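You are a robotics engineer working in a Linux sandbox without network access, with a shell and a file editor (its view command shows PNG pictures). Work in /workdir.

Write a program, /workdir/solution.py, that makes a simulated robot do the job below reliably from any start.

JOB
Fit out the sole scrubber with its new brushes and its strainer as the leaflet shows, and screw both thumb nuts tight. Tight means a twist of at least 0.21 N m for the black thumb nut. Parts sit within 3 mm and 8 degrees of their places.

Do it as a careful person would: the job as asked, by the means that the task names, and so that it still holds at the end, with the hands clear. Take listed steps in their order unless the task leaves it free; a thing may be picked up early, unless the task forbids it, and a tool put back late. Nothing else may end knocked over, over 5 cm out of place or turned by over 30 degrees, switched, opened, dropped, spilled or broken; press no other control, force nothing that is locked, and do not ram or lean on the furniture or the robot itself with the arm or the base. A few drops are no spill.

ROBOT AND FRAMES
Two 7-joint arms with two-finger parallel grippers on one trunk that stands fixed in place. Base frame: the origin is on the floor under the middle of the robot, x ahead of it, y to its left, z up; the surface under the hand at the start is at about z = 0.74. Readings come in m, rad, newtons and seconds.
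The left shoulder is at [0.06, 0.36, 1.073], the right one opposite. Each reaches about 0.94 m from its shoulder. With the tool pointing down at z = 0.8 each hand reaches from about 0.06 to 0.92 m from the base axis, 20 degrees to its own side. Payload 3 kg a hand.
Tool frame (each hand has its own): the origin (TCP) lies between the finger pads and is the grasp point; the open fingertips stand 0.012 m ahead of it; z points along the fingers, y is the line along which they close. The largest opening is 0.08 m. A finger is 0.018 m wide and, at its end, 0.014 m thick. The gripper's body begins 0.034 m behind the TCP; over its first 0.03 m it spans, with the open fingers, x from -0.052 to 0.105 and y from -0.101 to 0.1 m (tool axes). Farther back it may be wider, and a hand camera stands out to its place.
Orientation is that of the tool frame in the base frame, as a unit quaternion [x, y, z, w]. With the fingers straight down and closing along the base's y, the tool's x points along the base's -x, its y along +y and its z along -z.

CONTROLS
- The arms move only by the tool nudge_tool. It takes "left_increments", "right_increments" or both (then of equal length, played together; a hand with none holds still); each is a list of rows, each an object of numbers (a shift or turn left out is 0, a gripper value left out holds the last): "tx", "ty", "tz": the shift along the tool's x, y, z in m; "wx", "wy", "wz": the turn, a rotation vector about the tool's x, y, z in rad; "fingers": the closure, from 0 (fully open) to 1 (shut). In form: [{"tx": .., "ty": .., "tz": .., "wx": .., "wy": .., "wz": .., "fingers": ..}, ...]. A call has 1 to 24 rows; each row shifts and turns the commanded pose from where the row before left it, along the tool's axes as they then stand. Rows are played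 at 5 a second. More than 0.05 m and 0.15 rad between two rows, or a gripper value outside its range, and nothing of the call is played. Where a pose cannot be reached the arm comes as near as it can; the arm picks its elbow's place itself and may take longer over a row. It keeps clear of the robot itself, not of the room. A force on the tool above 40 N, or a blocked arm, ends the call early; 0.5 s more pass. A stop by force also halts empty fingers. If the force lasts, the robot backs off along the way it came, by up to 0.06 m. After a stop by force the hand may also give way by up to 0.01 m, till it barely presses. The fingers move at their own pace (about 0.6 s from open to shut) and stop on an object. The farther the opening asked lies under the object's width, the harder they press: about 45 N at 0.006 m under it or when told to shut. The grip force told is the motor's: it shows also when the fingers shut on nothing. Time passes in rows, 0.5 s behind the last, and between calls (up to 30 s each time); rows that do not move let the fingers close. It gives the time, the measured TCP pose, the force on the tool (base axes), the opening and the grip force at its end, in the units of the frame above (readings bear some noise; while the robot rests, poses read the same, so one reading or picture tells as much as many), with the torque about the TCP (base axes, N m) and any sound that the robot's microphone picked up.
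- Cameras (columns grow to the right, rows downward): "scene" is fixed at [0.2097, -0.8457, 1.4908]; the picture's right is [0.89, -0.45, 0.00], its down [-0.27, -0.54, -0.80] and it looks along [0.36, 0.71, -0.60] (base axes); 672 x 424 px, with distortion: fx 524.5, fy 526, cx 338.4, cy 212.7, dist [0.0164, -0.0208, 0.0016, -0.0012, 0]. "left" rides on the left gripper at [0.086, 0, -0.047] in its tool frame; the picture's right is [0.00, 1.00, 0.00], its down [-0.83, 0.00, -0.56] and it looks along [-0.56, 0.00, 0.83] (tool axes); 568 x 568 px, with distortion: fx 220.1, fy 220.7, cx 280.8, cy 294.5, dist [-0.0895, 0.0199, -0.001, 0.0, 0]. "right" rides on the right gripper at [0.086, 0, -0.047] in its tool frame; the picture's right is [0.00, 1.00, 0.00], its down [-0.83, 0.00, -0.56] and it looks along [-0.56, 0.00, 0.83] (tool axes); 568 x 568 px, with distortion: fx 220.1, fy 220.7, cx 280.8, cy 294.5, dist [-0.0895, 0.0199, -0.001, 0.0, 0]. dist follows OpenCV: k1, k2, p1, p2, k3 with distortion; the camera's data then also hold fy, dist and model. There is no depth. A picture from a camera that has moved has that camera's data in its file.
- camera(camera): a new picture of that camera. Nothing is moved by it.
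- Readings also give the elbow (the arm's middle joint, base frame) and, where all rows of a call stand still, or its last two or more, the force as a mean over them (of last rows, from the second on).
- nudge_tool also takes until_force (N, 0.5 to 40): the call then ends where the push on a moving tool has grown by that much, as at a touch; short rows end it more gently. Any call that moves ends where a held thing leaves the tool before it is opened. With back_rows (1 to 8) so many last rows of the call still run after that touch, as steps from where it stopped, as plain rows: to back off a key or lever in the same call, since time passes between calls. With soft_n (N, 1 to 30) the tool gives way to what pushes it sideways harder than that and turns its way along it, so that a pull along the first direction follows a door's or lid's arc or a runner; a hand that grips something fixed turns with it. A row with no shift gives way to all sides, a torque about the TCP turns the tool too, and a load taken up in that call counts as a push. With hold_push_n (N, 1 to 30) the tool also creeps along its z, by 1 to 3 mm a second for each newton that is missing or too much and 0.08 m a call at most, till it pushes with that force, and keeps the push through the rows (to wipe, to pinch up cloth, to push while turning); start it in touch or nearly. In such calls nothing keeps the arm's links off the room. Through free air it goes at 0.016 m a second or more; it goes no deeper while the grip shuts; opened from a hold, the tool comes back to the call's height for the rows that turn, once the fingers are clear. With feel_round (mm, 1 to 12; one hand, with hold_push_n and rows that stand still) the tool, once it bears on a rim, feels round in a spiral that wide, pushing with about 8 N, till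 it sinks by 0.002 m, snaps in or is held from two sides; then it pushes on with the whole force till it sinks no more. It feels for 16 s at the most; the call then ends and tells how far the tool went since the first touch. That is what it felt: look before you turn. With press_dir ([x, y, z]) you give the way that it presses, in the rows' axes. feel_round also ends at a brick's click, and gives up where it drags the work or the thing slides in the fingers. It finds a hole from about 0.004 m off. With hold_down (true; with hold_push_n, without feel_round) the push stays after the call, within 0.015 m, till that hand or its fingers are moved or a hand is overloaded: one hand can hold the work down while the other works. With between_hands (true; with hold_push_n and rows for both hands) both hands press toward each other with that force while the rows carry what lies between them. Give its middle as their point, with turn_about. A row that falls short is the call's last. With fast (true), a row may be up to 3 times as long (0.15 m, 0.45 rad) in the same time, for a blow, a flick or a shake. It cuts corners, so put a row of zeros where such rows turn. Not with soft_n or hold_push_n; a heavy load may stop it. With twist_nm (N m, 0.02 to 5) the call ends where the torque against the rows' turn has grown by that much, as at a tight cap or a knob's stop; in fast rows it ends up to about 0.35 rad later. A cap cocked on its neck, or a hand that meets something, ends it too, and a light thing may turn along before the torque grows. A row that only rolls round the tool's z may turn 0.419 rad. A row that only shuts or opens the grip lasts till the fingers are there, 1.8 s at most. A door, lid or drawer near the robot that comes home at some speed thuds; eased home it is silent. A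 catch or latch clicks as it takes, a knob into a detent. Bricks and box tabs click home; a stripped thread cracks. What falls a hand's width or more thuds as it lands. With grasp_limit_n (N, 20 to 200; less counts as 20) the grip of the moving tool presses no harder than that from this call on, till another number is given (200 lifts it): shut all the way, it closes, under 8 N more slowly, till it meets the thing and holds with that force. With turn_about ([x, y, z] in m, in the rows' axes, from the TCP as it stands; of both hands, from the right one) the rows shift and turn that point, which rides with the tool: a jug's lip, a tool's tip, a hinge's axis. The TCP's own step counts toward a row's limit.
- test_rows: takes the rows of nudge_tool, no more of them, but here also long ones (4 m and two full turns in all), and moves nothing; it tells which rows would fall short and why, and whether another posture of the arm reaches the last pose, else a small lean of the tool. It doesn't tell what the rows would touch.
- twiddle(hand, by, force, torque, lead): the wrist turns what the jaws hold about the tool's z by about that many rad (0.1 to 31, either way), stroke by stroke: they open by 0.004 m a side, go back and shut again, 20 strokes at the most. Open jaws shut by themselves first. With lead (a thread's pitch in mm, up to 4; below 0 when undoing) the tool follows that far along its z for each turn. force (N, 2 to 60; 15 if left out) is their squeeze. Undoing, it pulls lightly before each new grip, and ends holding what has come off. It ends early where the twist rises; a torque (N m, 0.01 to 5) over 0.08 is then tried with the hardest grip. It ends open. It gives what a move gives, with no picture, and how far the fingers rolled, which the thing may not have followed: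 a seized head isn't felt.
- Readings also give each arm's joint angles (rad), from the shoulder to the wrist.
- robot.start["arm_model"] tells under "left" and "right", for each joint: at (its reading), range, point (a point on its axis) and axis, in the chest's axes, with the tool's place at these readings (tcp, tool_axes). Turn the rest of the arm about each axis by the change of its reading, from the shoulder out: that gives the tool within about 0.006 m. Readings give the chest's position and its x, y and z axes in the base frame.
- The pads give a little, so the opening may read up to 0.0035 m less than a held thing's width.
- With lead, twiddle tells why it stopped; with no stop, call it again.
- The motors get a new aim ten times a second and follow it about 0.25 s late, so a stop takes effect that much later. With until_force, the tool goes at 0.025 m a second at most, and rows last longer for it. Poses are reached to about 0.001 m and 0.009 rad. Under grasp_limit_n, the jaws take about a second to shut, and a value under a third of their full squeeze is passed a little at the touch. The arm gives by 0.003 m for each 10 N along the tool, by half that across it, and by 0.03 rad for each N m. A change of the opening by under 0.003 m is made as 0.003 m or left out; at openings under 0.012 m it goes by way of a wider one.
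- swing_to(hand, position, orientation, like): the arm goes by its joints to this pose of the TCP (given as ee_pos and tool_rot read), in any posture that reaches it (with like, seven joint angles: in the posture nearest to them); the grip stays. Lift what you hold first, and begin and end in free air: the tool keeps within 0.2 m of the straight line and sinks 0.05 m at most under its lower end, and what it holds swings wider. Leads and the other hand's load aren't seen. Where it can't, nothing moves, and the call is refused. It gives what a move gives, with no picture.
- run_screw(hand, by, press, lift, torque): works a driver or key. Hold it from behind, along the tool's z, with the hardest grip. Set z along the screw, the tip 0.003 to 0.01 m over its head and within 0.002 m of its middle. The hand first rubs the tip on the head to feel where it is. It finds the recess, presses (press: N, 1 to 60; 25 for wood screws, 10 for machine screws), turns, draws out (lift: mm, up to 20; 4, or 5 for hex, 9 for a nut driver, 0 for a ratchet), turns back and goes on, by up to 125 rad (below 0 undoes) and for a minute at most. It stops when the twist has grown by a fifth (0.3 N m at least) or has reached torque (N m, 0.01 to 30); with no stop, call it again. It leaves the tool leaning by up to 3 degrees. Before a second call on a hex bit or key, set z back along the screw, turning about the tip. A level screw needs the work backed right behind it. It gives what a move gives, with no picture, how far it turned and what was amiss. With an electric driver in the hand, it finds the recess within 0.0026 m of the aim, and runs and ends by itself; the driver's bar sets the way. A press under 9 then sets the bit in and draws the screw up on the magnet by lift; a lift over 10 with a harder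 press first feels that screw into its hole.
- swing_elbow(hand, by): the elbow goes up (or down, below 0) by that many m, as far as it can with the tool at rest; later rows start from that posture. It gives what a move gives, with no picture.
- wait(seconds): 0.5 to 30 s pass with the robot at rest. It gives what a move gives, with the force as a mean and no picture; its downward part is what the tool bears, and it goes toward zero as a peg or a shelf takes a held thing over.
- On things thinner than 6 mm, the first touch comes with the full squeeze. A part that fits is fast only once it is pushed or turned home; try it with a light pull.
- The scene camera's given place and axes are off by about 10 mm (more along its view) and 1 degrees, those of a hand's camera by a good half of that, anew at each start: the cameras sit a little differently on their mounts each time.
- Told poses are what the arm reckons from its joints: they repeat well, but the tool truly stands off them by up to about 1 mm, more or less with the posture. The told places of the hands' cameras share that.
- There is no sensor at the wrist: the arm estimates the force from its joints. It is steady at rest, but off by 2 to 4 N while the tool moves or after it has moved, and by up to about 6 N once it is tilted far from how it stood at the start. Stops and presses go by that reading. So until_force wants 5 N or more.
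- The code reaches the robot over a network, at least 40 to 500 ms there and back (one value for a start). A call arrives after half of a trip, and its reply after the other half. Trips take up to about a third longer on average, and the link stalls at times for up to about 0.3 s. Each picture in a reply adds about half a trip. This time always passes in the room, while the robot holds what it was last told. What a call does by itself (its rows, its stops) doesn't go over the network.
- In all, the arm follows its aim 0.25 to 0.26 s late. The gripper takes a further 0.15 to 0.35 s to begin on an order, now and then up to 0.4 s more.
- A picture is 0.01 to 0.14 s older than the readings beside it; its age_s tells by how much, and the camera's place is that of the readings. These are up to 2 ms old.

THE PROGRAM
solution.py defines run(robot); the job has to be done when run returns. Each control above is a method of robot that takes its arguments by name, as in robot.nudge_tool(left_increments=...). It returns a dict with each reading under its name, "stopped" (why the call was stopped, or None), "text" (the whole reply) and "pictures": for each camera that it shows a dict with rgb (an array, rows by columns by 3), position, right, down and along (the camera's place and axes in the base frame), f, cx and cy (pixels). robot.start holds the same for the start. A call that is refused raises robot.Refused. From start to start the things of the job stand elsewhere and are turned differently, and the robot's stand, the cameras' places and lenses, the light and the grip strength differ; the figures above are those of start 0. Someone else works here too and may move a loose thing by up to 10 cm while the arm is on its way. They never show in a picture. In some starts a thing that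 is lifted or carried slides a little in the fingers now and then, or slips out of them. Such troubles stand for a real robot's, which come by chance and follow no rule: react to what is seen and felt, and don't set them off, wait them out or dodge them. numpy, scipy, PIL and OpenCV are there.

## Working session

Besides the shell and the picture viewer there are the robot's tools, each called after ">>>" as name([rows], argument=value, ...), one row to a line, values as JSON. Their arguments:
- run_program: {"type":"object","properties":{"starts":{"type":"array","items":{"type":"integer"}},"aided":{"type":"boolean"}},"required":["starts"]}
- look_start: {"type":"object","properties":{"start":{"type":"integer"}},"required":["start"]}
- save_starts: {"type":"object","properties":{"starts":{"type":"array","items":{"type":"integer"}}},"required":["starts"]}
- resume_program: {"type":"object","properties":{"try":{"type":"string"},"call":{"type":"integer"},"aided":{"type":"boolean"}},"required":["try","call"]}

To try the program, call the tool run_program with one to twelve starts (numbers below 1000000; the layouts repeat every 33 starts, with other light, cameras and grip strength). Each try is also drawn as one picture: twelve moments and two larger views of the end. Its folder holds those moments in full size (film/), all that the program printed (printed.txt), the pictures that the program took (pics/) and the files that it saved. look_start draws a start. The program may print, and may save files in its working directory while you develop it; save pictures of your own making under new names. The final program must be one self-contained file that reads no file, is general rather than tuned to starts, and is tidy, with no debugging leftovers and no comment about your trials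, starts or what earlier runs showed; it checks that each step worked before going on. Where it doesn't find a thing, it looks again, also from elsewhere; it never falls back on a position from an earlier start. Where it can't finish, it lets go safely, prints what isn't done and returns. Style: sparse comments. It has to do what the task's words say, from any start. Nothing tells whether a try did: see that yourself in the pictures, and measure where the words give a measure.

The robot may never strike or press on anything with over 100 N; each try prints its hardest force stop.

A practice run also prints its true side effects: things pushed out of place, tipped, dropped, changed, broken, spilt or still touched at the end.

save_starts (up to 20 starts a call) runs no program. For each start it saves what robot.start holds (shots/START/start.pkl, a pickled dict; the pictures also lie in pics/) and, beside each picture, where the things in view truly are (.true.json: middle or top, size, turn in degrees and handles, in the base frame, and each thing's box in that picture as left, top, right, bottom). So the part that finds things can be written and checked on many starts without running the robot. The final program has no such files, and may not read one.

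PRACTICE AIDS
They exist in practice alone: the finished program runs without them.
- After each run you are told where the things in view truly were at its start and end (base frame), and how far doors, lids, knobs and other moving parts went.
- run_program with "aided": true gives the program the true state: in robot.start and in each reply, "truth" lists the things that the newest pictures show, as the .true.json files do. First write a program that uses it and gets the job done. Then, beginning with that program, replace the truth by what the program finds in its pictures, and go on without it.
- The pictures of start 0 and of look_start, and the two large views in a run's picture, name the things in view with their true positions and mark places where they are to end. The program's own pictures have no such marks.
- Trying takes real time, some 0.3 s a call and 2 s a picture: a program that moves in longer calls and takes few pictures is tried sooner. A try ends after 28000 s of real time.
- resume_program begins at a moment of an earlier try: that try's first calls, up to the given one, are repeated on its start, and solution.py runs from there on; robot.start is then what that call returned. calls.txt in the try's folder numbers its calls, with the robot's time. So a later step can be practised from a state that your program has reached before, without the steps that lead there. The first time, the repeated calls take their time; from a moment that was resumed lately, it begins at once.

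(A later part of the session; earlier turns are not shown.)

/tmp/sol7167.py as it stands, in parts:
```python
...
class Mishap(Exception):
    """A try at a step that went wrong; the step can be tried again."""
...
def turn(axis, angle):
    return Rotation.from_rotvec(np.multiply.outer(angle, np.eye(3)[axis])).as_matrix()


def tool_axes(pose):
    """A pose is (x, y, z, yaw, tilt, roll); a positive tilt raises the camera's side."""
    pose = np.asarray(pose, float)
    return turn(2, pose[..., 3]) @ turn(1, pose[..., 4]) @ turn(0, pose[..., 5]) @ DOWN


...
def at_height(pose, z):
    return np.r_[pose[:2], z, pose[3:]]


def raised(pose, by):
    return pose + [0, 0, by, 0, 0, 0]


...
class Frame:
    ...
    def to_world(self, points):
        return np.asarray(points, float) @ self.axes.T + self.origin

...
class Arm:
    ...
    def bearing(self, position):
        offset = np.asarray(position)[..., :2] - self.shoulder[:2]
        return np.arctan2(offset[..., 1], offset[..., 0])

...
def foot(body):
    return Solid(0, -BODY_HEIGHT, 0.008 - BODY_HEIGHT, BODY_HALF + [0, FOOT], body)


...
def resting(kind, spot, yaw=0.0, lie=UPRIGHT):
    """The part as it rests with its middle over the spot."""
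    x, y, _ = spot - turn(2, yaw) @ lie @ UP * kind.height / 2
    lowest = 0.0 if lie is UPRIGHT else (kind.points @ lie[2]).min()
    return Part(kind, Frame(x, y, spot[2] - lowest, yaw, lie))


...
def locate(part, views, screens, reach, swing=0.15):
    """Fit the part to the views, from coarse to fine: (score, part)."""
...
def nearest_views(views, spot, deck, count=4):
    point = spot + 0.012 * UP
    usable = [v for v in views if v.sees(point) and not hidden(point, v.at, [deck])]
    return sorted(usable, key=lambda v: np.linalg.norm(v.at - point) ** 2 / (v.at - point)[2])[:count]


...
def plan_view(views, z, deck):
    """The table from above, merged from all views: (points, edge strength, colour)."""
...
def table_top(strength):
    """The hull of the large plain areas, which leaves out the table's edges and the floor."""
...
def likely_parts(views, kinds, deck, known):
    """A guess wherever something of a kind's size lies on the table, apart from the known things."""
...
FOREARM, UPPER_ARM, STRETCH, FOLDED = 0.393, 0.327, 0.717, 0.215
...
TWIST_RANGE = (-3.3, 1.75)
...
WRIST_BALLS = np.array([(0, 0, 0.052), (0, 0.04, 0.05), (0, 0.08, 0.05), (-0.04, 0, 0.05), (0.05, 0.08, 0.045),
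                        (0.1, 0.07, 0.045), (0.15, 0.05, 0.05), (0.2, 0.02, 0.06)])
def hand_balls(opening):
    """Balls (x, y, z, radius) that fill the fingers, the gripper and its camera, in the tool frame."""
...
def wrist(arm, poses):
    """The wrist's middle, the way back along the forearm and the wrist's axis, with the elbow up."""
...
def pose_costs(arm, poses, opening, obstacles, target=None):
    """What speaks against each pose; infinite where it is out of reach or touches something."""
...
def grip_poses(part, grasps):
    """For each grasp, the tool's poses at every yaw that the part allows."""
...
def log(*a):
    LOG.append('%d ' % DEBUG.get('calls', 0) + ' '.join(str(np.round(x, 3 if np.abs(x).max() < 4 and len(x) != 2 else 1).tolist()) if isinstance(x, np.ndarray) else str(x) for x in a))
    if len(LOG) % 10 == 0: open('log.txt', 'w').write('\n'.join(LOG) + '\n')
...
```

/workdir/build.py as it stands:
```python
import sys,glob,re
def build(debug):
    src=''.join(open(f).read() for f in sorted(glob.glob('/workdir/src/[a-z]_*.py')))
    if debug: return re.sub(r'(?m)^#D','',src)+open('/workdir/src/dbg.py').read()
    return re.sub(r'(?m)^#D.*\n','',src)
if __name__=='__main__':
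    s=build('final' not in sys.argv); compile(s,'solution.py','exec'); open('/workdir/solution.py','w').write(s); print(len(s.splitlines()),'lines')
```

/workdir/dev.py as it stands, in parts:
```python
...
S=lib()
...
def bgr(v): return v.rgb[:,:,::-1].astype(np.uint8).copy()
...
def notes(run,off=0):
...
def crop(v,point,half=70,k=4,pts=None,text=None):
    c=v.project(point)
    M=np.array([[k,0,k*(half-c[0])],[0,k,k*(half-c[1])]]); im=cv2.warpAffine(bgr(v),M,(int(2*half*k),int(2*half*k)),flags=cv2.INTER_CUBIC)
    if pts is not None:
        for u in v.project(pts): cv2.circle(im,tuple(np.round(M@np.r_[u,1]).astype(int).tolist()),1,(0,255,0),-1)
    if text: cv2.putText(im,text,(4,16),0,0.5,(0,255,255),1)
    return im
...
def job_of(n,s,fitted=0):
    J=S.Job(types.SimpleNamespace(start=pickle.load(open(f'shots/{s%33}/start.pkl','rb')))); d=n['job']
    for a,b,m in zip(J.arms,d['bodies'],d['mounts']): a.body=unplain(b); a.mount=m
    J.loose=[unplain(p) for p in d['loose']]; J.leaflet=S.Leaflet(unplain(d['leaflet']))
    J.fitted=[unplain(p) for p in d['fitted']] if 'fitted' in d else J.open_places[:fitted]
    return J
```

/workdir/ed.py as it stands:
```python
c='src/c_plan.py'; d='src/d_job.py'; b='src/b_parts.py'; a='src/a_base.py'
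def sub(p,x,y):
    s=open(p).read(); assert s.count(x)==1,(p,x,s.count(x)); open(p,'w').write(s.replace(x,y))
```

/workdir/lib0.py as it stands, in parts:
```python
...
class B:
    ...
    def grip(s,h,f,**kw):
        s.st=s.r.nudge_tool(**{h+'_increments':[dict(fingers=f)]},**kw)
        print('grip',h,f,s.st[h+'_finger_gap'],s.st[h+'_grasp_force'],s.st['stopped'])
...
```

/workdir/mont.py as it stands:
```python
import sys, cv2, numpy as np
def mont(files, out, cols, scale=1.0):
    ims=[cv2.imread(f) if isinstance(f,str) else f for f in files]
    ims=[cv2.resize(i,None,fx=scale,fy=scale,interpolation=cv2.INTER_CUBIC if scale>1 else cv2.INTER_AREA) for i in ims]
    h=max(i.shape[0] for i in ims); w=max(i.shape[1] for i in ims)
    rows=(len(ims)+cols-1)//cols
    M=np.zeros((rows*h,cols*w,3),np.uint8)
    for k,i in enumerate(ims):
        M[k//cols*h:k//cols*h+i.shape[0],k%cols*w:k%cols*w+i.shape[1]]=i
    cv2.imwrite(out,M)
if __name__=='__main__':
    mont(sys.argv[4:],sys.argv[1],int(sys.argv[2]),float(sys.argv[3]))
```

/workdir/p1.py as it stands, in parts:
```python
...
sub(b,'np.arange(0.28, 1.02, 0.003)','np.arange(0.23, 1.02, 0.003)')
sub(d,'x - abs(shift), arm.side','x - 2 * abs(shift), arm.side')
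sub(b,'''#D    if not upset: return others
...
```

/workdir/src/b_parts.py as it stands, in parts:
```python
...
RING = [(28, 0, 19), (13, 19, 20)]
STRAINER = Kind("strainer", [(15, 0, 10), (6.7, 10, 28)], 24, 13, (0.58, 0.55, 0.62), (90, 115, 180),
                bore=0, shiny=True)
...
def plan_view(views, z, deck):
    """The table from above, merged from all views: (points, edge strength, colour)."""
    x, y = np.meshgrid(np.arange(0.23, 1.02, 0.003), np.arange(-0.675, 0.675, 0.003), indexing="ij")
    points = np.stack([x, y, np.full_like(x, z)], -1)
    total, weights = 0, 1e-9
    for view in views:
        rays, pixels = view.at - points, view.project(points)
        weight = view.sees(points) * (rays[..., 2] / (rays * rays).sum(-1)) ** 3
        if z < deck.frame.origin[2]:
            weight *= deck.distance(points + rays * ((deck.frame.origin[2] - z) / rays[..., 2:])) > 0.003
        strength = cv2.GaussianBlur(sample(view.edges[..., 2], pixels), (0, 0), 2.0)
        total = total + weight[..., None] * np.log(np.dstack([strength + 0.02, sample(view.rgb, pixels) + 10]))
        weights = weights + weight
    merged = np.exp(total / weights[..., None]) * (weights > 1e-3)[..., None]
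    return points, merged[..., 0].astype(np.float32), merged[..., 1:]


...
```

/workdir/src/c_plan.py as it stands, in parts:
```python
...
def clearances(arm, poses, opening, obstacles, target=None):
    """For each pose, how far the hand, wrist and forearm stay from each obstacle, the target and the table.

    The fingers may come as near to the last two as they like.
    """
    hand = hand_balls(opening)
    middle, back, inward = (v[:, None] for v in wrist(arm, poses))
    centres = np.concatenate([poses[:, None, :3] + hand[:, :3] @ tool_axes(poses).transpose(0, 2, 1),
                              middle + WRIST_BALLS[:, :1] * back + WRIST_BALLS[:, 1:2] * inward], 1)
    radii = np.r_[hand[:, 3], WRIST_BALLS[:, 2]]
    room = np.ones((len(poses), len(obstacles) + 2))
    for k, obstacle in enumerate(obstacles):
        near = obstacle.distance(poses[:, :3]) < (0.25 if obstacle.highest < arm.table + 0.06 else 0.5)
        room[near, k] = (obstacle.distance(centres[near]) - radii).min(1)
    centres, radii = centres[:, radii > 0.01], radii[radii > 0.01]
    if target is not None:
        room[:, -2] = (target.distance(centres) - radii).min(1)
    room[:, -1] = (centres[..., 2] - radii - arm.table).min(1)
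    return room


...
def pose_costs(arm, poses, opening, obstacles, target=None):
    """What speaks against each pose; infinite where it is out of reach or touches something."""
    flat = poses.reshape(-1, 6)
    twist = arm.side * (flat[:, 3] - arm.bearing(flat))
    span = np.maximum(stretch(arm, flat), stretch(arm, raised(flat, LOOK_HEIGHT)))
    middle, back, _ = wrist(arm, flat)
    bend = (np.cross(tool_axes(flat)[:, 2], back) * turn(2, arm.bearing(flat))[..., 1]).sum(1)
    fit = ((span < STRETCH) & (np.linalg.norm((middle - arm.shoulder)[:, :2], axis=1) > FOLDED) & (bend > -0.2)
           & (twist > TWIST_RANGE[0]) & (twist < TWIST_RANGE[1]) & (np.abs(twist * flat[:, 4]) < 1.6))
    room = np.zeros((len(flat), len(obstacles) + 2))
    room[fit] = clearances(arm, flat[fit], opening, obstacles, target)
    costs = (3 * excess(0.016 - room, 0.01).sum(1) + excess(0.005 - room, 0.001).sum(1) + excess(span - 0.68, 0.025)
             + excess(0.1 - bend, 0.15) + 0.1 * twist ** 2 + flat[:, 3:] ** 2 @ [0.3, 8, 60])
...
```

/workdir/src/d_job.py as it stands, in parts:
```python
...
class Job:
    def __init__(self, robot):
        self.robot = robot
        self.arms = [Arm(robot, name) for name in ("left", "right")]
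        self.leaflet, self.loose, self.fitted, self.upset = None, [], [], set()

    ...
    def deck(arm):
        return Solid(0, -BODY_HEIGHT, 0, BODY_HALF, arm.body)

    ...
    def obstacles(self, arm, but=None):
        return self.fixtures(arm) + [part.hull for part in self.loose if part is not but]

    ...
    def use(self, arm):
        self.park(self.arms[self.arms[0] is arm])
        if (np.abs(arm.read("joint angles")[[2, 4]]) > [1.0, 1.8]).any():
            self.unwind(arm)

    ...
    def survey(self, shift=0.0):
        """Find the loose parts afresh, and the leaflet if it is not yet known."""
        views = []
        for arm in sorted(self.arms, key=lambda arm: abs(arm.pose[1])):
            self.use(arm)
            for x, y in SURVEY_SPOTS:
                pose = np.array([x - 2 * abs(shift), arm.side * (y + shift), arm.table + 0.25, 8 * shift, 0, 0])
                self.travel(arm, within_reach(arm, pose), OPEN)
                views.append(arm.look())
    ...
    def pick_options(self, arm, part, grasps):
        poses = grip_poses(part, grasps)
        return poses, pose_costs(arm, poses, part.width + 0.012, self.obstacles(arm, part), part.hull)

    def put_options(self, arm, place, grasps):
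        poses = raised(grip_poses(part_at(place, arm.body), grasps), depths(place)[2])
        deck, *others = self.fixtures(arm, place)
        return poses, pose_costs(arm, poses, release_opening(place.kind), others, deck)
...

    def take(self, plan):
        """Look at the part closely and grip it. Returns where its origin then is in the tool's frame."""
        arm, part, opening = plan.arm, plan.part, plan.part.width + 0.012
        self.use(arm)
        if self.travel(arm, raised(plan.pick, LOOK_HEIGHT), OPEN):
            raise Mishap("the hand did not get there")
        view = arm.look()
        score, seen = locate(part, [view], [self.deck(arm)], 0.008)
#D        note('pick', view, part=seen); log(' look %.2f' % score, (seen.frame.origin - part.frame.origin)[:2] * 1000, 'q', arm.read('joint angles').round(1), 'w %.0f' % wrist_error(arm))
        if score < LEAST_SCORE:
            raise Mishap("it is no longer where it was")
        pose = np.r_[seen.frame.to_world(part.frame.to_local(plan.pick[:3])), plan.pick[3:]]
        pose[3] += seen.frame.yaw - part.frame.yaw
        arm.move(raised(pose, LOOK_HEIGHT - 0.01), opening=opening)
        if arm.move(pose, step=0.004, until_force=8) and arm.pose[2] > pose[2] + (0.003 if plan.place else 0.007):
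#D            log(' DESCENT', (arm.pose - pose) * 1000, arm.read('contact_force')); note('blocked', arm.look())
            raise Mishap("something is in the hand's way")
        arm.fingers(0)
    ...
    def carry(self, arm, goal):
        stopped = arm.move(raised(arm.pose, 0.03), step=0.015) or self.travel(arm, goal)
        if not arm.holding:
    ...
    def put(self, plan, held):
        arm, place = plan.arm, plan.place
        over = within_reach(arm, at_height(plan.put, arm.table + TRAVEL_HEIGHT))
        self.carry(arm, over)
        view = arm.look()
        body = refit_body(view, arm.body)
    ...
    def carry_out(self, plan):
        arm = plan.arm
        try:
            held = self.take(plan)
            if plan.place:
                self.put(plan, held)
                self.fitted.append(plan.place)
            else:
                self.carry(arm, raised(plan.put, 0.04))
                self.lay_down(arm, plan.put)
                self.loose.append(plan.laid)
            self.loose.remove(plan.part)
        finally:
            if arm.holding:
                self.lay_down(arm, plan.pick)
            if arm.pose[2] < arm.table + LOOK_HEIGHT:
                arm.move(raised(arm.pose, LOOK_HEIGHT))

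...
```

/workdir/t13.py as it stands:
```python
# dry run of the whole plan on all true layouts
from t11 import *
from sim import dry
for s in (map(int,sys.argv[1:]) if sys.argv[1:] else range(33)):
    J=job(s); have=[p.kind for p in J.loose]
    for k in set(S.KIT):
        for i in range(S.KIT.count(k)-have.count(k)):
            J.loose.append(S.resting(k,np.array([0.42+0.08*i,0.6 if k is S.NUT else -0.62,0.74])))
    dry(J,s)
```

```bash
cd /workdir && sed -n 3,9p runs/029_start103/log.txt | cut -c1-260; grep " look" runs/029_start103/log.txt; ls runs/029_start103/film; cat > t25.py <<'E'
from dev import *
ns=notes('029_start103'); L=[n for n in ns if n['label']=='blocked'][:1]
ims=[bgr(n.v) for n in L]
ns=notes('029_start115'); sv=[n for n in ns if n['label']=='sv'][12:24]
p=np.array([0.977,0.339,0.747])
ims+=[crop(n.v,p,half=110,k=2.6,pts=p[None]) for n in sv[2:4]]
mont(ims,'v/a.png',3)
E
python t25.py
```

```text
77 survey 19 of 19
77 strainer left 10.1 [0.807, 0.003, 0.767, -0.873, -0.611, 0.0] [0.557, 0.049, 0.805, -0.175, -0.611, 0.0] Place
80  look 0.40 [0.0, -0.9] q [0.1, 1.0, 0.5, 1.4, -0.2, 0.3, -0.5] w 53
82   STOP stopped in row 10 (left hand): the arm was blocked (hand on something outside); the commanded pose is now the measured one
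82  DESCENT [4.0, -0.5, 68.6, -2.6, -10.5, 10.5] [-0.2, 1.4, 1.9]
85  MISHAP something is in the hand's way
130  inspect strainer [807.1, 2.5] 2 0:0.37 89:0.12 115:0.22 180:0.22 true []
80  look 0.40 [0.0, -0.9] q [0.1, 1.0, 0.5, 1.4, -0.2, 0.3, -0.5] w 53
166  look 0.42 [-0.4, 0.5] q [0.2, 1.0, 0.3, 1.3, 0.1, 0.3, -0.7] w 38
279  look 0.40 [0.0, 0.3] q [0.0, 1.1, 0.6, 1.3, -0.3, 0.3, -0.4] w 60
374  look 0.41 [0.0, 0.1] q [0.1, 1.0, 0.4, 1.4, -0.1, 0.3, -0.6] w 49
462  look 0.42 [-0.6, 0.9] q [0.2, 1.0, 0.3, 1.3, 0.2, 0.3, -0.7] w 36
575  look 0.42 [-0.7, 0.9] q [0.1, 1.0, 0.4, 1.3, -0.1, 0.3, -0.6] w 48
654  look 0.42 [-0.6, 0.7] q [-0.0, 1.1, 0.6, 1.3, -0.5, 0.4, -0.3] w 68
742  look 0.43 [-0.5, 0.4] q [0.1, 1.0, 0.5, 1.3, -0.2, 0.3, -0.5] w 53
845  look 0.42 [-0.2, 0.5] q [0.3, 1.0, 0.2, 1.3, 0.3, 0.3, -0.8] w 27
00_0s.png
01_52s.png
02_90s.png
03_160s.png
04_278s.png
05_455s.png
06_633s.png
07_878s.png
08_1086s.png
09_1340s.png
10_1609s.png
11_1994s.png
```

View /workdir/v/a.png

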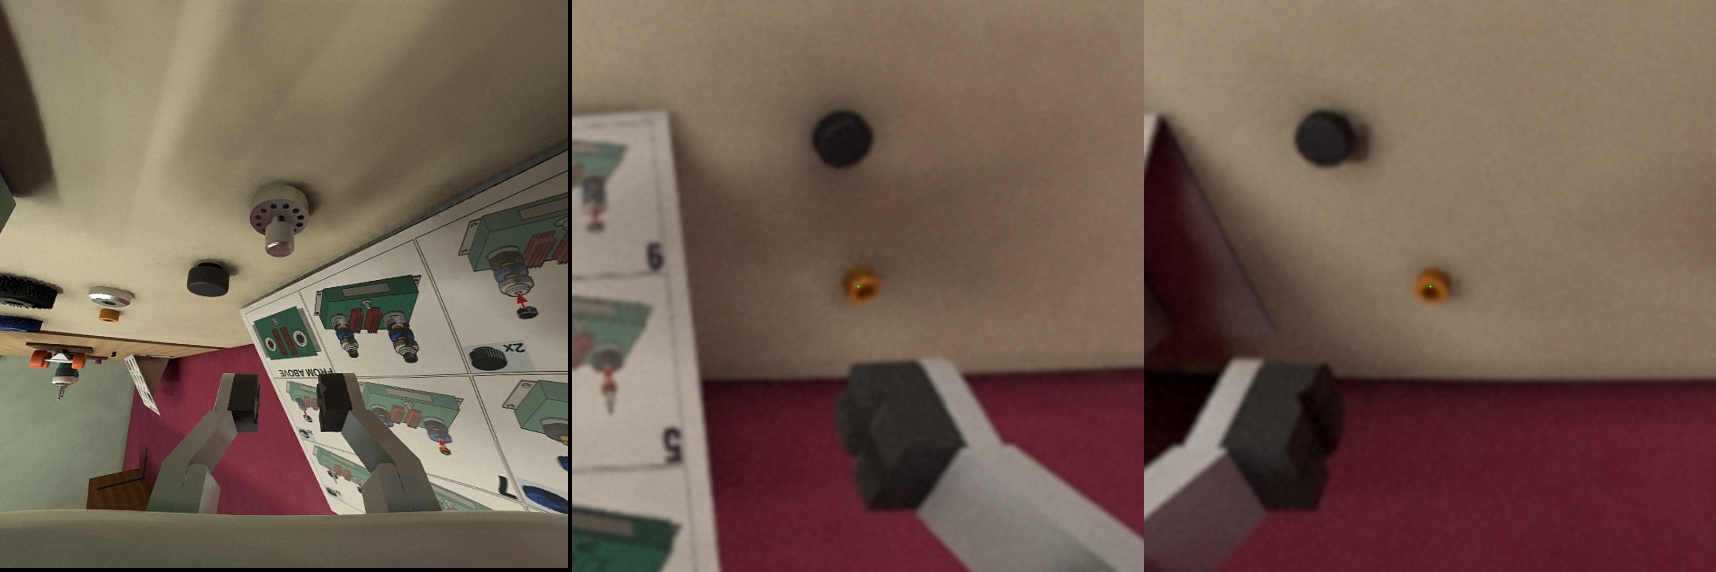

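View /workdir/runs/029_start103/film.png

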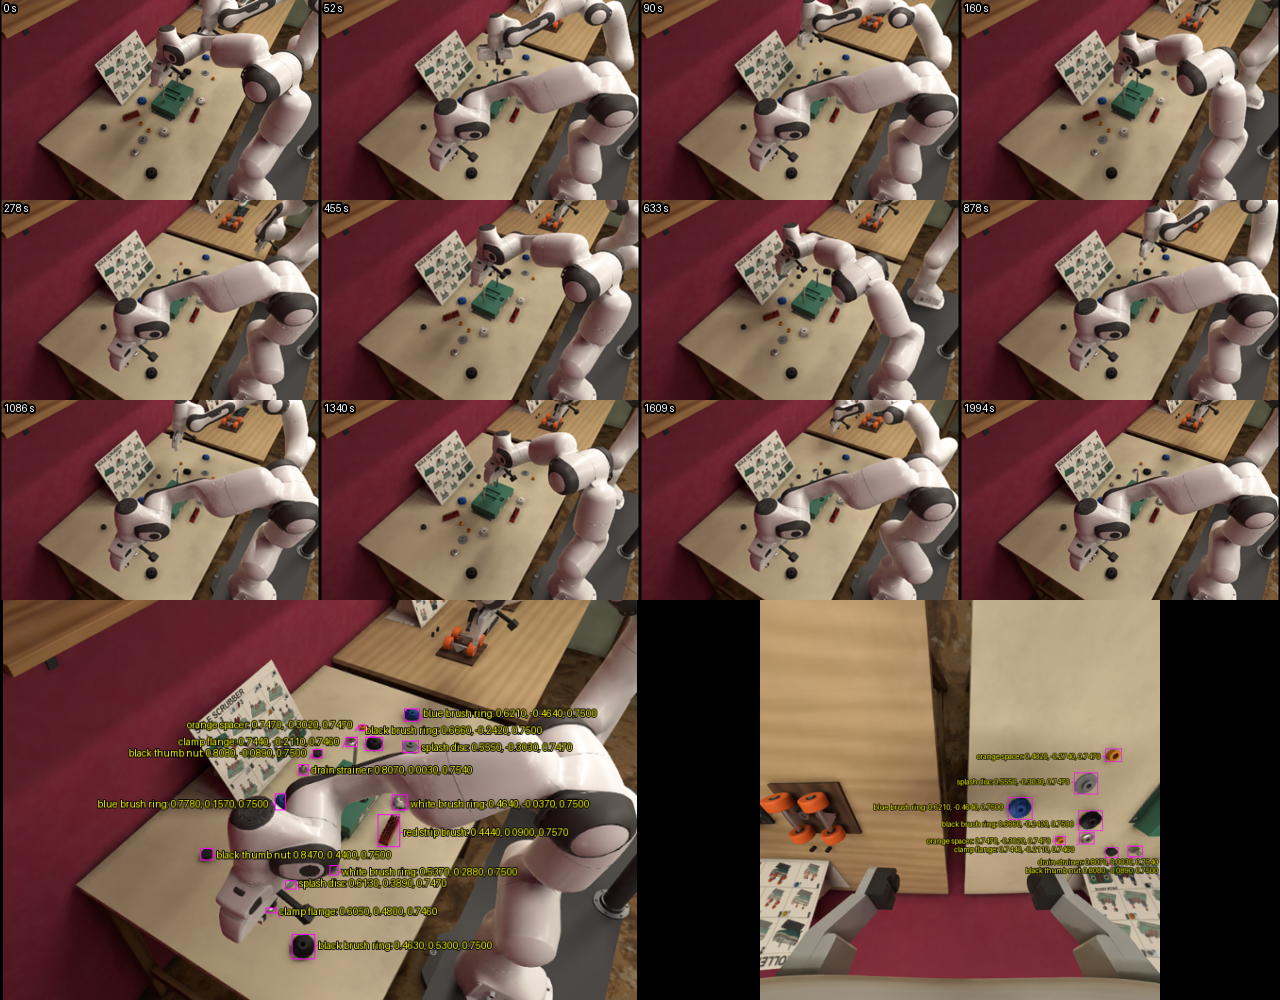

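```bash
cd /workdir && cat > t28.py <<'E'
from dev import *
import re
from scipy.spatial.transform import Rotation
ns=notes('029_start103'); J=job_of(next(n for n in ns if n['label']=='survey'),103); arm=J.arms[0]
m=J.robot.start['arm_model']['left']
def fk(q,k):
    p=np.array(m['point'][k],float)
    for j in range(k-1,-1,-1): p=Rotation.from_rotvec(np.array(m['axis'][j])*(q[j]-m['at'][j])).apply(p-m['point'][j])+m['point'][j]
    return p+J.robot.start['chest position']
pose=np.array([0.807,0.003,0.867,-0.873,-0.611,0])
print('model',S.wrist(arm,pose),'final',S.wrist(arm,S.raised(pose,-0.1))[0],'tip',arm.body.to_world([0.02,0.082,0.128]))
for q in([0.1,1.0,0.5,1.4,-0.2,0.3,-0.5],[0.3,1.0,0.2,1.3,0.3,0.3,-0.8]): print(fk(q,5))
# wrist error against bend
D=[]
for run in glob.glob('runs/02[89]*'):
    for l in open(run+'/log.txt'):
        w=l.split()
        if w[-1] in('Place','STAGE'): v=[float(x) for x in re.findall(r'-?\d+\.\d+',l)]; pick,put=np.array(v[-12:-6]),np.array(v[-6:]); a=J.arms[w[-15]=='right']
        elif w[1] in('look','body') and w[-2]=='w':
            p=S.raised(pick,0.1) if w[1]=='look' else S.at_height(put,0.98); mid,back,_=S.wrist(a,p)
            D.append((np.linalg.norm(np.cross(S.tool_axes(p)[:,2],back)),float(w[-1])))
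D=np.array(D)
for lo,hi in((0,.2),(.2,.3),(.3,.4),(.4,.5),(.5,.6),(.6,.75),(.75,.9),(.9,1.01)):
    e=D[(D[:,0]>=lo)&(D[:,0]<hi),1]
    if len(e): print(lo,len(e),np.percentile(e,[50,90,100]))
ns=notes('029_start115'); sv=[n.v for n in ns if n['label']=='sv'][12:24]; J=job_of([n for n in ns if n['label']=='survey'][1],115); deck=J.deck(J.arms[0])
pts,st,col=S.plan_view(sv,0.752,deck); tt=S.table_top(st)
im=np.clip(col[...,::-1],0,255).astype(np.uint8); im[~tt]//=2
mont([im,cv2.cvtColor(np.clip(st*600,0,255).astype(np.uint8),cv2.COLOR_GRAY2BGR)],'v/a.png',2,1.6)
G=list(S.likely_parts(sv,[S.SPACER],deck,[S.foot(deck.frame),J.leaflet])); print([g.spot[:2].round(2).tolist() for g in G if g.spot[0]>0.9 or g.spot[0]<0.33])
p=S.resting(S.SPACER,np.array([0.977,0.339,0.74])); print(S.locate(p,S.nearest_views(sv,p.spot,deck),[deck],0.022)[0])
E
python t28.py
```

```text
model (array([0.65 , 0.068, 1.014]), array([-0.708,  0.351,  0.613]), array([ 0.131, -0.848,  0.514])) final [0.653 0.056 0.922] tip [0.635 0.132 0.918]
[0.637 0.087 0.993]
[0.653 0.087 0.987]
0 1 [20. 20. 20.]
0.2 8 [ 9.  34.7 62. ]
0.3 29 [ 9. 53. 68.]
0.4 88 [ 8.  23.6 56. ]
0.5 93 [ 9. 25. 60.]
0.6 172 [10. 24. 55.]
0.75 421 [11. 20. 37.]
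0.9 101 [12. 20. 29.]
[[0.28, 0.67], [0.3, -0.66], [0.92, 0.64], [0.95, -0.24], [0.97, 0.25], [0.97, 0.35], [0.98, -0.34], [0.99, -0.24], [1.0, 0.22], [1.0, 0.26], [1.02, 0.23], [1.02, 0.28], [1.02, 0.3]]
0.24389407819289993
```

View /workdir/v/a.png

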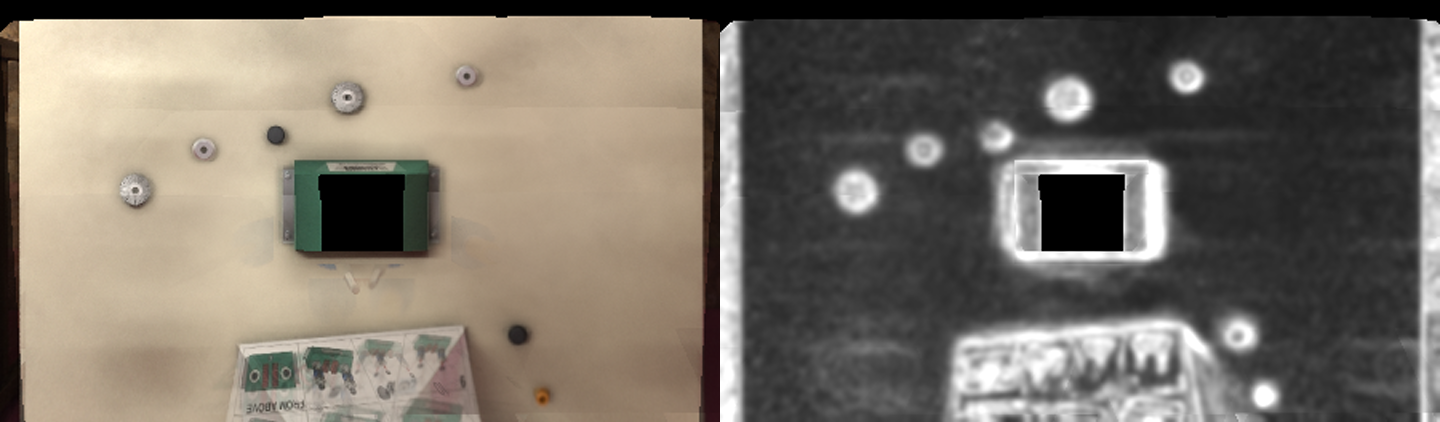

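```bash
cd /workdir && sed -n '/^144 red/,/MISHAP/p' runs/029_start113/log.txt | cut -c1-150 | head -16; echo; sed -n '/^77 strainer/,/seated/p' runs/029_start110/log.txt | cut -c1-230; sed -n 84,100p runs/029_start110/calls.txt | paste -s; echo; sed -n '/^77 strainer/,/^180/p' runs/029_start112/log.txt | cut -c1-130 | head -20;  sed -n '/^335 blue/,/seated/p' runs/029_start102/log.txt | cut -c1-130; grep -h "89:0.2[2-9]" runs/029_start{110,99}/log.txt | grep "0:0.00" | cut -c1-80
```

```text
144 red strip brush left 12.6 [0.445, 0.144, 0.772, -0.175, 0.175, 0.0] [0.67, 0.125, 0.809, 0.003, 0.175, 0.0] Place
147  look 0.43 [-8.8, 0.3] q [-0.1, 0.1, 0.6, 2.5, -0.0, 0.7, 0.4] w 9
152  gap -1.1 [0.75, 0.074, -0.852] 35.1
156  body [0.1, -0.6] -0.0006 q [-0.1, 0.6, 0.5, 1.6, -0.2, 1.2, 0.5] w 15
161  in [0.0, 0.0] [-0.3, -0.0, 10.1] 5 [-0.9, -0.7, 2.5]
168  in [-1.2, 0.0] [-1.0, -0.5, 10.3] 5 [0.5, 2.2, 0.5]
172  in [1.2, 0.0] [1.4, 0.4, 10.2] 5 [-0.9, 0.8, 1.3]
178  in [0.0, -1.2] [0.3, -0.8, 10.3] 5 [-1.4, 0.3, 1.3]
182  in [0.0, 1.2] [0.2, 1.6, 10.4] 5 [-0.9, 0.0, 1.4]
188  in [-1.2, -1.2] [-0.7, -1.3, 10.3] 5 [-0.4, -0.3, 1.5]
192  in [-1.2, 1.2] [-0.8, 1.3, 10.2] 5 [0.1, 1.1, 0.1]
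197  in [1.2, -1.2] [1.7, -1.9, 10.4] 5 [-1.2, 0.2, 3.0]
201  in [1.2, 1.2] [1.1, 1.1, 10.2] 5 [0.2, 0.8, 1.9]
209  in [-2.4, 0.0] [-2.0, -0.1, 10.4] 5 [0.5, 1.3, 0.6]
213  in [2.4, 0.0] [2.8, 0.1, 10.3] 5 [-0.3, 1.4, 1.1]
217  in [-2.4, -1.2] [-3.1, -0.8, 10.6] 5 [-2.0, 0.6, 0.9]

77 strainer right 0.9 [0.807, -0.069, 0.765, 0.698, -0.175, 0.0] [0.557, -0.05, 0.803, 0.175, -0.175, 0.0] Place
81  look 0.51 [1.8, 2.0] q [0.1, 1.0, 0.3, 1.1, -0.3, 0.9, -0.2] w 14
86  gap -0.1 [-0.7, 0.7, -0.535] 29.0
90  body [-0.4, 0.2] 0.0004 q [0.2, 0.2, 0.4, 2.2, -0.2, 0.7, 0.5] w 4
97  in [0.0, 0.0] [-0.367, 0.692, -0.256] 5 [-0.6, 0.2, 4.6]
100   STOP stopped in row 1 (right hand): the force on the tool passed its limit at 40 N (the readings are from after the stop); the commanded pose is now the measured one
104  seated 0.54 0.00
84 152.9 s nudge_tool	85 154.1 s wait	86 154.4 s camera	87 155.6 s nudge_tool	88 159.1 s nudge_tool	89 160.3 s wait	90 160.6 s camera	91 162.6 s nudge_tool	92 163.6 s nudge_tool	93 164.5 s nudge_tool	94 165.4 s nudge_tool	95 166.4 s nudge_tool	96 168.3 s nudge_tool	97 169.6 s wait	98 170.8 s wait	99 171.0 s camera	100 172.3 s nudge_tool

77 strainer left 2.5 [0.884, 0.232, 0.767, -0.349, -0.349, 0.0] [0.557, -0.051, 0.804, -0.175, -0.349, 0.0] Place
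80  look 0.43 [-0.8, -0.2] q [-0.1, 1.1, 0.3, 1.1, -0.3, 0.7, -0.1] w 16
85  gap -0.1 [0.7, -0.8, -0.505] 31.4
89  body [-0.4, 0.0] -0.0005 q [0.4, 0.3, 0.4, 2.0, -0.5, 0.6, 0.9] w 5
93  in [0.0, 0.0] [0.8, 0.1, 9.7] 5 [1.0, 2.1, 2.7]
99  in [-1.2, 0.0] [-2.0, -0.2, 10.5] 5 [-1.2, 1.5, 1.6]
104  in [1.2, 0.0] [1.3, -0.1, 9.9] 5 [-0.5, 1.8, 3.2]
112  in [0.0, -1.2] [-0.3, -1.8, 10.6] 5 [1.9, 0.2, 1.0]
116  in [0.0, 1.2] [0.365, 1.538, 0.802] 5 [-0.8, 1.9, 3.0]
121  seated 0.39 0.00
121 red strip brush right 2.7 [0.739, -0.228, 0.774, 1.398, -0.349, 0.0] [0.599, -0.076, 0.811, 0.0, -0.349, 0.0] Place
125  look 0.61 [0.0, 0.3] q [-0.2, 0.7, 0.4, 1.7, 0.2, 0.7, -1.4] w 22
130  gap -1.3 [0.321, -0.047, -0.405] 31.4
134  body [-0.6, 0.2] 0.001 q [0.4, 0.2, 0.1, 2.2, -0.4, 0.5, 0.8] w 4
138  in [0.0, 0.0] [1.077, 0.001, -0.751] 5 [-0.5, -2.6, 3.3]
141  drawn True [-0.8, -0.5, 0.2] [-0.1, -2.6, 3.6] [-22.5, 0.0, 43.3]
146  seated 0.47 0.00
146 red strip brush left 19.3 [0.764, 0.027, 0.773, -1.215, -0.262, 0.0] [0.599, -0.026, 0.811, 0.001, -0.262, 0.0] Place
150  look 0.65 [-0.6, -0.5] q [0.3, 0.9, 0.2, 1.3, 0.1, 0.8, -0.9] w 10
155  gap -1.0 [-1.818, -1.224, -0.571] 31.8
335 blue ring left 0.2 [0.839, 0.4, 0.755, 0.0, -0.087, 0.0] [0.635, 0.181, 0.89, 0.0, -0.087, 0.0] Place
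339  look 0.47 [0.3, 0.2] q [-0.3, 1.0, 0.5, 1.2, -0.5, 1.0, 0.1] w 18
344  gap -0.1 [0.7, -0.3, 0.108] 28.5
348  body [0.2, -0.1] 0.0 q [-0.4, 0.3, 0.7, 2.0, -0.3, 0.8, 0.5] w 15
353  in [0.0, 0.0] [-0.2, 0.6, 63.7] 58 [-1.3, 2.7, 0.4]
359  in [-1.2, 0.0] [-1.1, 0.4, 62.4] 58 [-1.7, 3.3, -0.7]
364  in [1.2, 0.0] [1.3, -0.4, 65.8] 58 [-1.6, 0.3, 2.7]
368  in [0.0, -1.2] [-0.4, -0.3, 64.4] 58 [-1.0, 2.9, 0.1]
375  in [0.0, 1.2] [-0.1, 0.9, 63.4] 58 [-1.2, 0.9, 0.1]
380  in [-1.2, -1.2] [-1.4, 0.3, 36.9] 58 [-0.1, 4.9, 2.5]
385  seated 0.30 0.16
532  inspect white ring [278.4, 617.7] 2 0:0.00 89:0.26 true []
538  inspect white ring [525.6, 616.6] 2 0:0.00 89:0.23 true []
544  inspect white ring [403.9, 617.6] 2 0:0.00 89:0.25 true []
528  inspect white ring [673.8, 174.0] 2 0:0.00 89:0.22 true []
```

```bash
cd /workdir && grep -h "twiddle" runs/029_start104/log.txt | cut -c1-250; grep -h twiddle runs/02[89]*/log.txt | sed 's/^[0-9]* *twiddle //; s/[0-9.-]* \[.*//; s/[0-9.]\+/N/g' | sort | uniq -c
```

```text
523  twiddle None 17.104 [0.635, -0.032, 0.926] 0.047
524  twiddle None 16.232 [0.636, -0.031, 0.922] 0.047
525  twiddle the twist at the wrist rose to the torque asked for 5.428 [0.635, -0.032, 0.921] 0.0464
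526  twiddle the twist at the wrist rose to the torque asked for 0.297 [0.635, -0.032, 0.921] 0.0483
565  twiddle None 19.722 [0.634, 0.133, 0.927] 0.0477
566  twiddle None 15.708 [0.635, 0.132, 0.924] 0.0481
567  twiddle the force on the tool passed its limit at 40 N (the readings are from after the stop); the commanded pose is now the measured one 4.084 [0.635, 0.132, 0.924] 0.03
568  twiddle the twist at the wrist rose to the torque asked for 0.0 [0.635, 0.133, 0.924] 0.046
569  twiddle the twist at the wrist rose to the torque asked for 0.0 [0.636, 0.133, 0.924] 0.046
     88 None 
      2 the force on the tool passed its limit at N N (the readings are from after the stop); the commanded pose is now the measured one 
     88 the twist at the wrist rose to the torque asked for 
```

```bash
cd /workdir && cat > p3.py <<'E'
from ed import *
sub(b,'np.arange(0.23, 1.02, 0.003)','np.arange(0.28, 1.04, 0.003)')
sub(b,'[(15, 0, 10), (6.7, 10, 28)], 24, 13','[(15, 0, 10), (6.7, 10, 28)], 25.5, 13')
sub(d,'x - 2 * abs(shift), arm.side','x - abs(shift), arm.side')
sub(c,'''    bend = (np.cross(tool_axes(flat)[:, 2], back) * turn(2, arm.bearing(flat))[..., 1]).sum(1)
    fit = ((span < STRETCH) & (np.linalg.norm((middle - arm.shoulder)[:, :2], axis=1) > FOLDED) & (bend > -0.2)
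           & (twist > TWIST_RANGE[0]) & (twist < TWIST_RANGE[1]) & (np.abs(twist * flat[:, 4]) < 1.6))''',
'''    fingers, (outward, aside, _) = tool_axes(flat)[..., 2], turn(2, arm.bearing(flat)).transpose(2, 0, 1)
    bend = (np.cross(fingers, back) * aside).sum(1)
    lean = np.maximum((fingers * outward).sum(1), np.abs((fingers * aside).sum(1)))
    fit = ((span < STRETCH) & (np.linalg.norm((middle - arm.shoulder)[:, :2], axis=1) > FOLDED) & (bend > -0.2)
           & (lean < 0.85) & (twist > TWIST_RANGE[0]) & (twist < TWIST_RANGE[1]))''')
sub(c,'''    The fingers may come as near to the last two as they like.
    """
    hand = hand_balls(opening)
    middle, back, inward = (v[:, None] for v in wrist(arm, poses))
    centres = np.concatenate([poses[:, None, :3] + hand[:, :3] @ tool_axes(poses).transpose(0, 2, 1),
                              middle + WRIST_BALLS[:, :1] * back + WRIST_BALLS[:, 1:2] * inward], 1)''',
'''    The fingers may come as near to the last two as they like. The straighter the wrist, the farther
    it swings aside with the elbow, so the wider it is taken to be.
    """
    hand, axes = hand_balls(opening), tool_axes(poses)
    middle, back, inward = (v[:, None] for v in wrist(arm, poses))
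    bend = np.linalg.norm(np.cross(axes[:, None, :, 2], back), axis=-1, keepdims=True)
    swing = 0.02 * (1 / np.maximum(bend, 0.3) - 1) * np.sign(WRIST_BALLS[:, 1:2] - 0.04)
    centres = np.concatenate([poses[:, None, :3] + hand[:, :3] @ axes.transpose(0, 2, 1),
                              middle + WRIST_BALLS[:, :1] * back + (WRIST_BALLS[:, 1:2] + swing) * inward], 1)''')
sub(d,'''        self.leaflet, self.loose, self.fitted, self.upset = None, [], [], set()''',
'''        self.leaflet, self.loose, self.fitted, self.upset, self.failed = None, [], [], set(), []''')
sub(d,'''        poses = grip_poses(part, grasps)
        return poses, pose_costs(arm, poses, part.width + 0.012, self.obstacles(arm, part), part.hull)
''','''        poses = grip_poses(part, grasps)
        costs = pose_costs(arm, poses, part.width + 0.012, self.obstacles(arm, part), part.hull)
        for plan in self.failed:
            costs += 8 * (plan.arm is arm) * (np.abs(poses - plan.pick) < [0.012, 0.012, 1, 0.4, 0.2, 1]).all(-1)
        return poses, costs
''')
sub(d,'''    def take(self, plan):
        """Look at the part closely and grip it. Returns where its origin then is in the tool's frame."""
        arm, part, opening = plan.arm, plan.part, plan.part.width + 0.012
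        self.use(arm)
''','''    def look_closely(self, plan):
        """The part as the hand sees it from above the grip."""
        arm, part = plan.arm, plan.part
        self.use(arm)
''')
sub(d,'''[self.deck(arm)], 0.008)''','''[self.deck(arm)], 0.018)''')
sub(d,'''            raise Mishap("it is no longer where it was")
''','''            raise Mishap("it is no longer where it was")
        return seen

    def take(self, plan, seen):
        """Grip the part. Returns where its origin then is in the tool's frame."""
        arm, part, opening = plan.arm, plan.part, plan.part.width + 0.012
''')
sub(d,'''            held = self.take(plan)
            if plan.place:
                self.put(plan, held)
                self.fitted.append(plan.place)
            else:
                self.carry(''','''            seen = self.look_closely(plan)
            if np.linalg.norm(seen.spot - plan.part.spot) > 0.006:
#D                log(' SHIFTED')
                self.loose.append(seen)
            elif plan.place:
                self.put(plan, self.take(plan, seen))
                self.fitted.append(plan.place)
            else:
                self.take(plan, seen)
                self.carry(''')
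sub(d,'''            self.loose.remove(plan.part)
        finally:''','''            self.loose.remove(plan.part)
        except Mishap:
            self.failed.append(plan)
            raise
        finally:''')
E
python p3.py && python build.py && cat sim.py t11.py | head -60; (timeout 500 python t13.py 2>&1 | cut -c1-170)
```

```text
1374 lines
# dry-run the planner on surveyed layouts
from dev import *
import types,time
def mkjob(s,loose,leaf,bodies):
    J=S.Job(types.SimpleNamespace(start=pickle.load(open(f'shots/{s%33}/start.pkl','rb'))))
    for a,b in zip(J.arms,bodies): a.body=b
    J.loose=loose; J.leaflet=leaf; return J
def dry(J,s,verbose=False):
    out=[];t0=time.time();tmax=0
    for places in S.steps():
        n=0
        while places:
            t=time.time()
            try: p=J.choose(places)
            except S.Mishap: p=None
            tmax=max(tmax,time.time()-t); n+=1
            if p is None or n>6:
                q=[q for q in J.loose if q.kind is places[0].kind]; out.append('FAIL %s %s'%(places[0].kind.name,[x.frame.origin[:2] for x in q]))
                if q: J.loose.remove(q[0])
                J.fitted.append(places.pop()); continue
            st=p.place is None
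            if verbose or st or p.cost>(18 if p.part.kind is S.STRIP else 12): out.append('%s%s %s c%.0f y%.0f t%.0f r%.0f'%('STAGE '*st,p.part.kind.name,p.arm.name[0],p.cost,*np.degrees(p.pick[3:6]))+(' %s %s'%(p.pick[:3],p.put) if verbose else ''))
            if st: J.loose.remove(p.part); J.loose.append(p.laid)
            else: places.remove(p.place); J.loose.remove(p.part); J.fitted.append(p.place)
    print(s,'t%.0f/%.0f'%(time.time()-t0,tmax),('\n  ' if verbose else '; ').join(out))
if __name__=='__main__':
  for s in map(int,sys.argv[1:]):
    D=data(f'runs/008_start{s}'); V=[v for n in('left','right') for v in D[n]['survey']]
    B=[S.Frame(*D[n]['body']) for n in('left','right')]; L=S.find_leaflet(V,B[1])
    dry(mkjob(s,S.find_parts(V,S.KIT,(),S.Solid(0,-0.05,0,S.BODY_HALF,B[1]),L),L,B),s,s==3)
# pick feasibility of nominal / moved / fallen parts on all layouts
from dev import *
import types,time
from itertools import product
LAY=pickle.load(open('lay.pkl','rb'))
def job(s):
    J=S.Job(types.SimpleNamespace(start=pickle.load(open(f'shots/{s}/start.pkl','rb'))))
    body=S.Frame(*LAY[s][0],0)
    for a in J.arms:a.body=body
    J.loose=[S.Part(NM[t['name']] if t['name'] in NM else S.NUT,S.Frame(*t['centre'][:2],0.74,np.radians(t['yaw']-90))) for t in truth(s)]
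    J.leaflet=S.Leaflet(S.Frame(*(LAY[s][1]+np.array([0.008,0,0,0]))))
    return J
def free(J,part,but):
    pts=part.frame.to_world(part.kind.points)
    return min(o.distance(pts).min() for o in J.obstacles(J.arms[0],but))>0.001 and pts[:,0].min()>0.32
def cases(s,rng,n,fall):
    J=job(s)
    for places in S.steps():
        for place in places:
            ps=[p for p in J.loose if p.kind is place.kind]
            if ps:
                p=ps[rng.integers(len(ps))]
                for k in range(n):
                    for _ in range(20):
                        a=rng.uniform(0,6.28); r=rng.uniform(0.02,0.1) if not fall else abs(rng.normal(0,0.07))
                        lie=([S.UPRIGHT]+p.kind.falls)[rng.integers(len(p.kind.falls)+1)] if fall else S.UPRIGHT
                        q=S.resting(p.kind,p.frame.origin+[r*np.cos(a),r*np.sin(a),0],rng.uniform(0,6.28) if fall else p.frame.yaw,lie)
                        if free(J,q,p): break
                    else: continue
                    J.loose.remove(p); J.loose.append(q); yield J,q,place; J.loose.remove(q); J.loose.append(p)
0 t6/1 
1 t7/1 STAGE thumb nut l c0 y10 t0 r0
2 t6/1 STAGE red strip brush r c0 y53 t-2 r0; STAGE thumb nut l c0 y10 t0 r0
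3 t4/1 red strip brush l c19 y-33 t5 r0
4 t5/1 
5 t5/1 
6 t5/1 STAGE thumb nut l c0 y10 t0 r0
7 t5/1 
8 t5/1 
9 t5/1 clamp flange r c15 y20 t-30 r0
10 t5/1 STAGE spacer r c4 y20 t-12 r8
11 t5/1 
12 t5/1 
13 t5/1 red strip brush l c19 y-70 t-20 r0
14 t5/1 red strip brush r c20 y-67 t5 r0
15 t5/1 
16 t5/1 
17 t5/1 
18 t5/1 white ring r c15 y150 t5 r0
19 t5/1 STAGE red strip brush l c0 y-53 t-2 r0
20 t6/1 STAGE blue ring l c10 y-50 t-28 r-8; STAGE thumb nut l c0 y10 t0 r0
21 t4/1 STAGE red strip brush l c5 y-96 t-2 r8
22 t5/1 
23 t4/1 
24 t5/1 STAGE red strip brush l c8 y-80 t-15 r8
25 t5/1 
26 t5/1 
27 t5/1 
28 t4/1 
29 t5/1 
30 t5/1 
31 t5/1 STAGE spacer r c8 y10 t-12 r8
32 t6/1 STAGE red strip brush l c4 y80 t10 r-8
```

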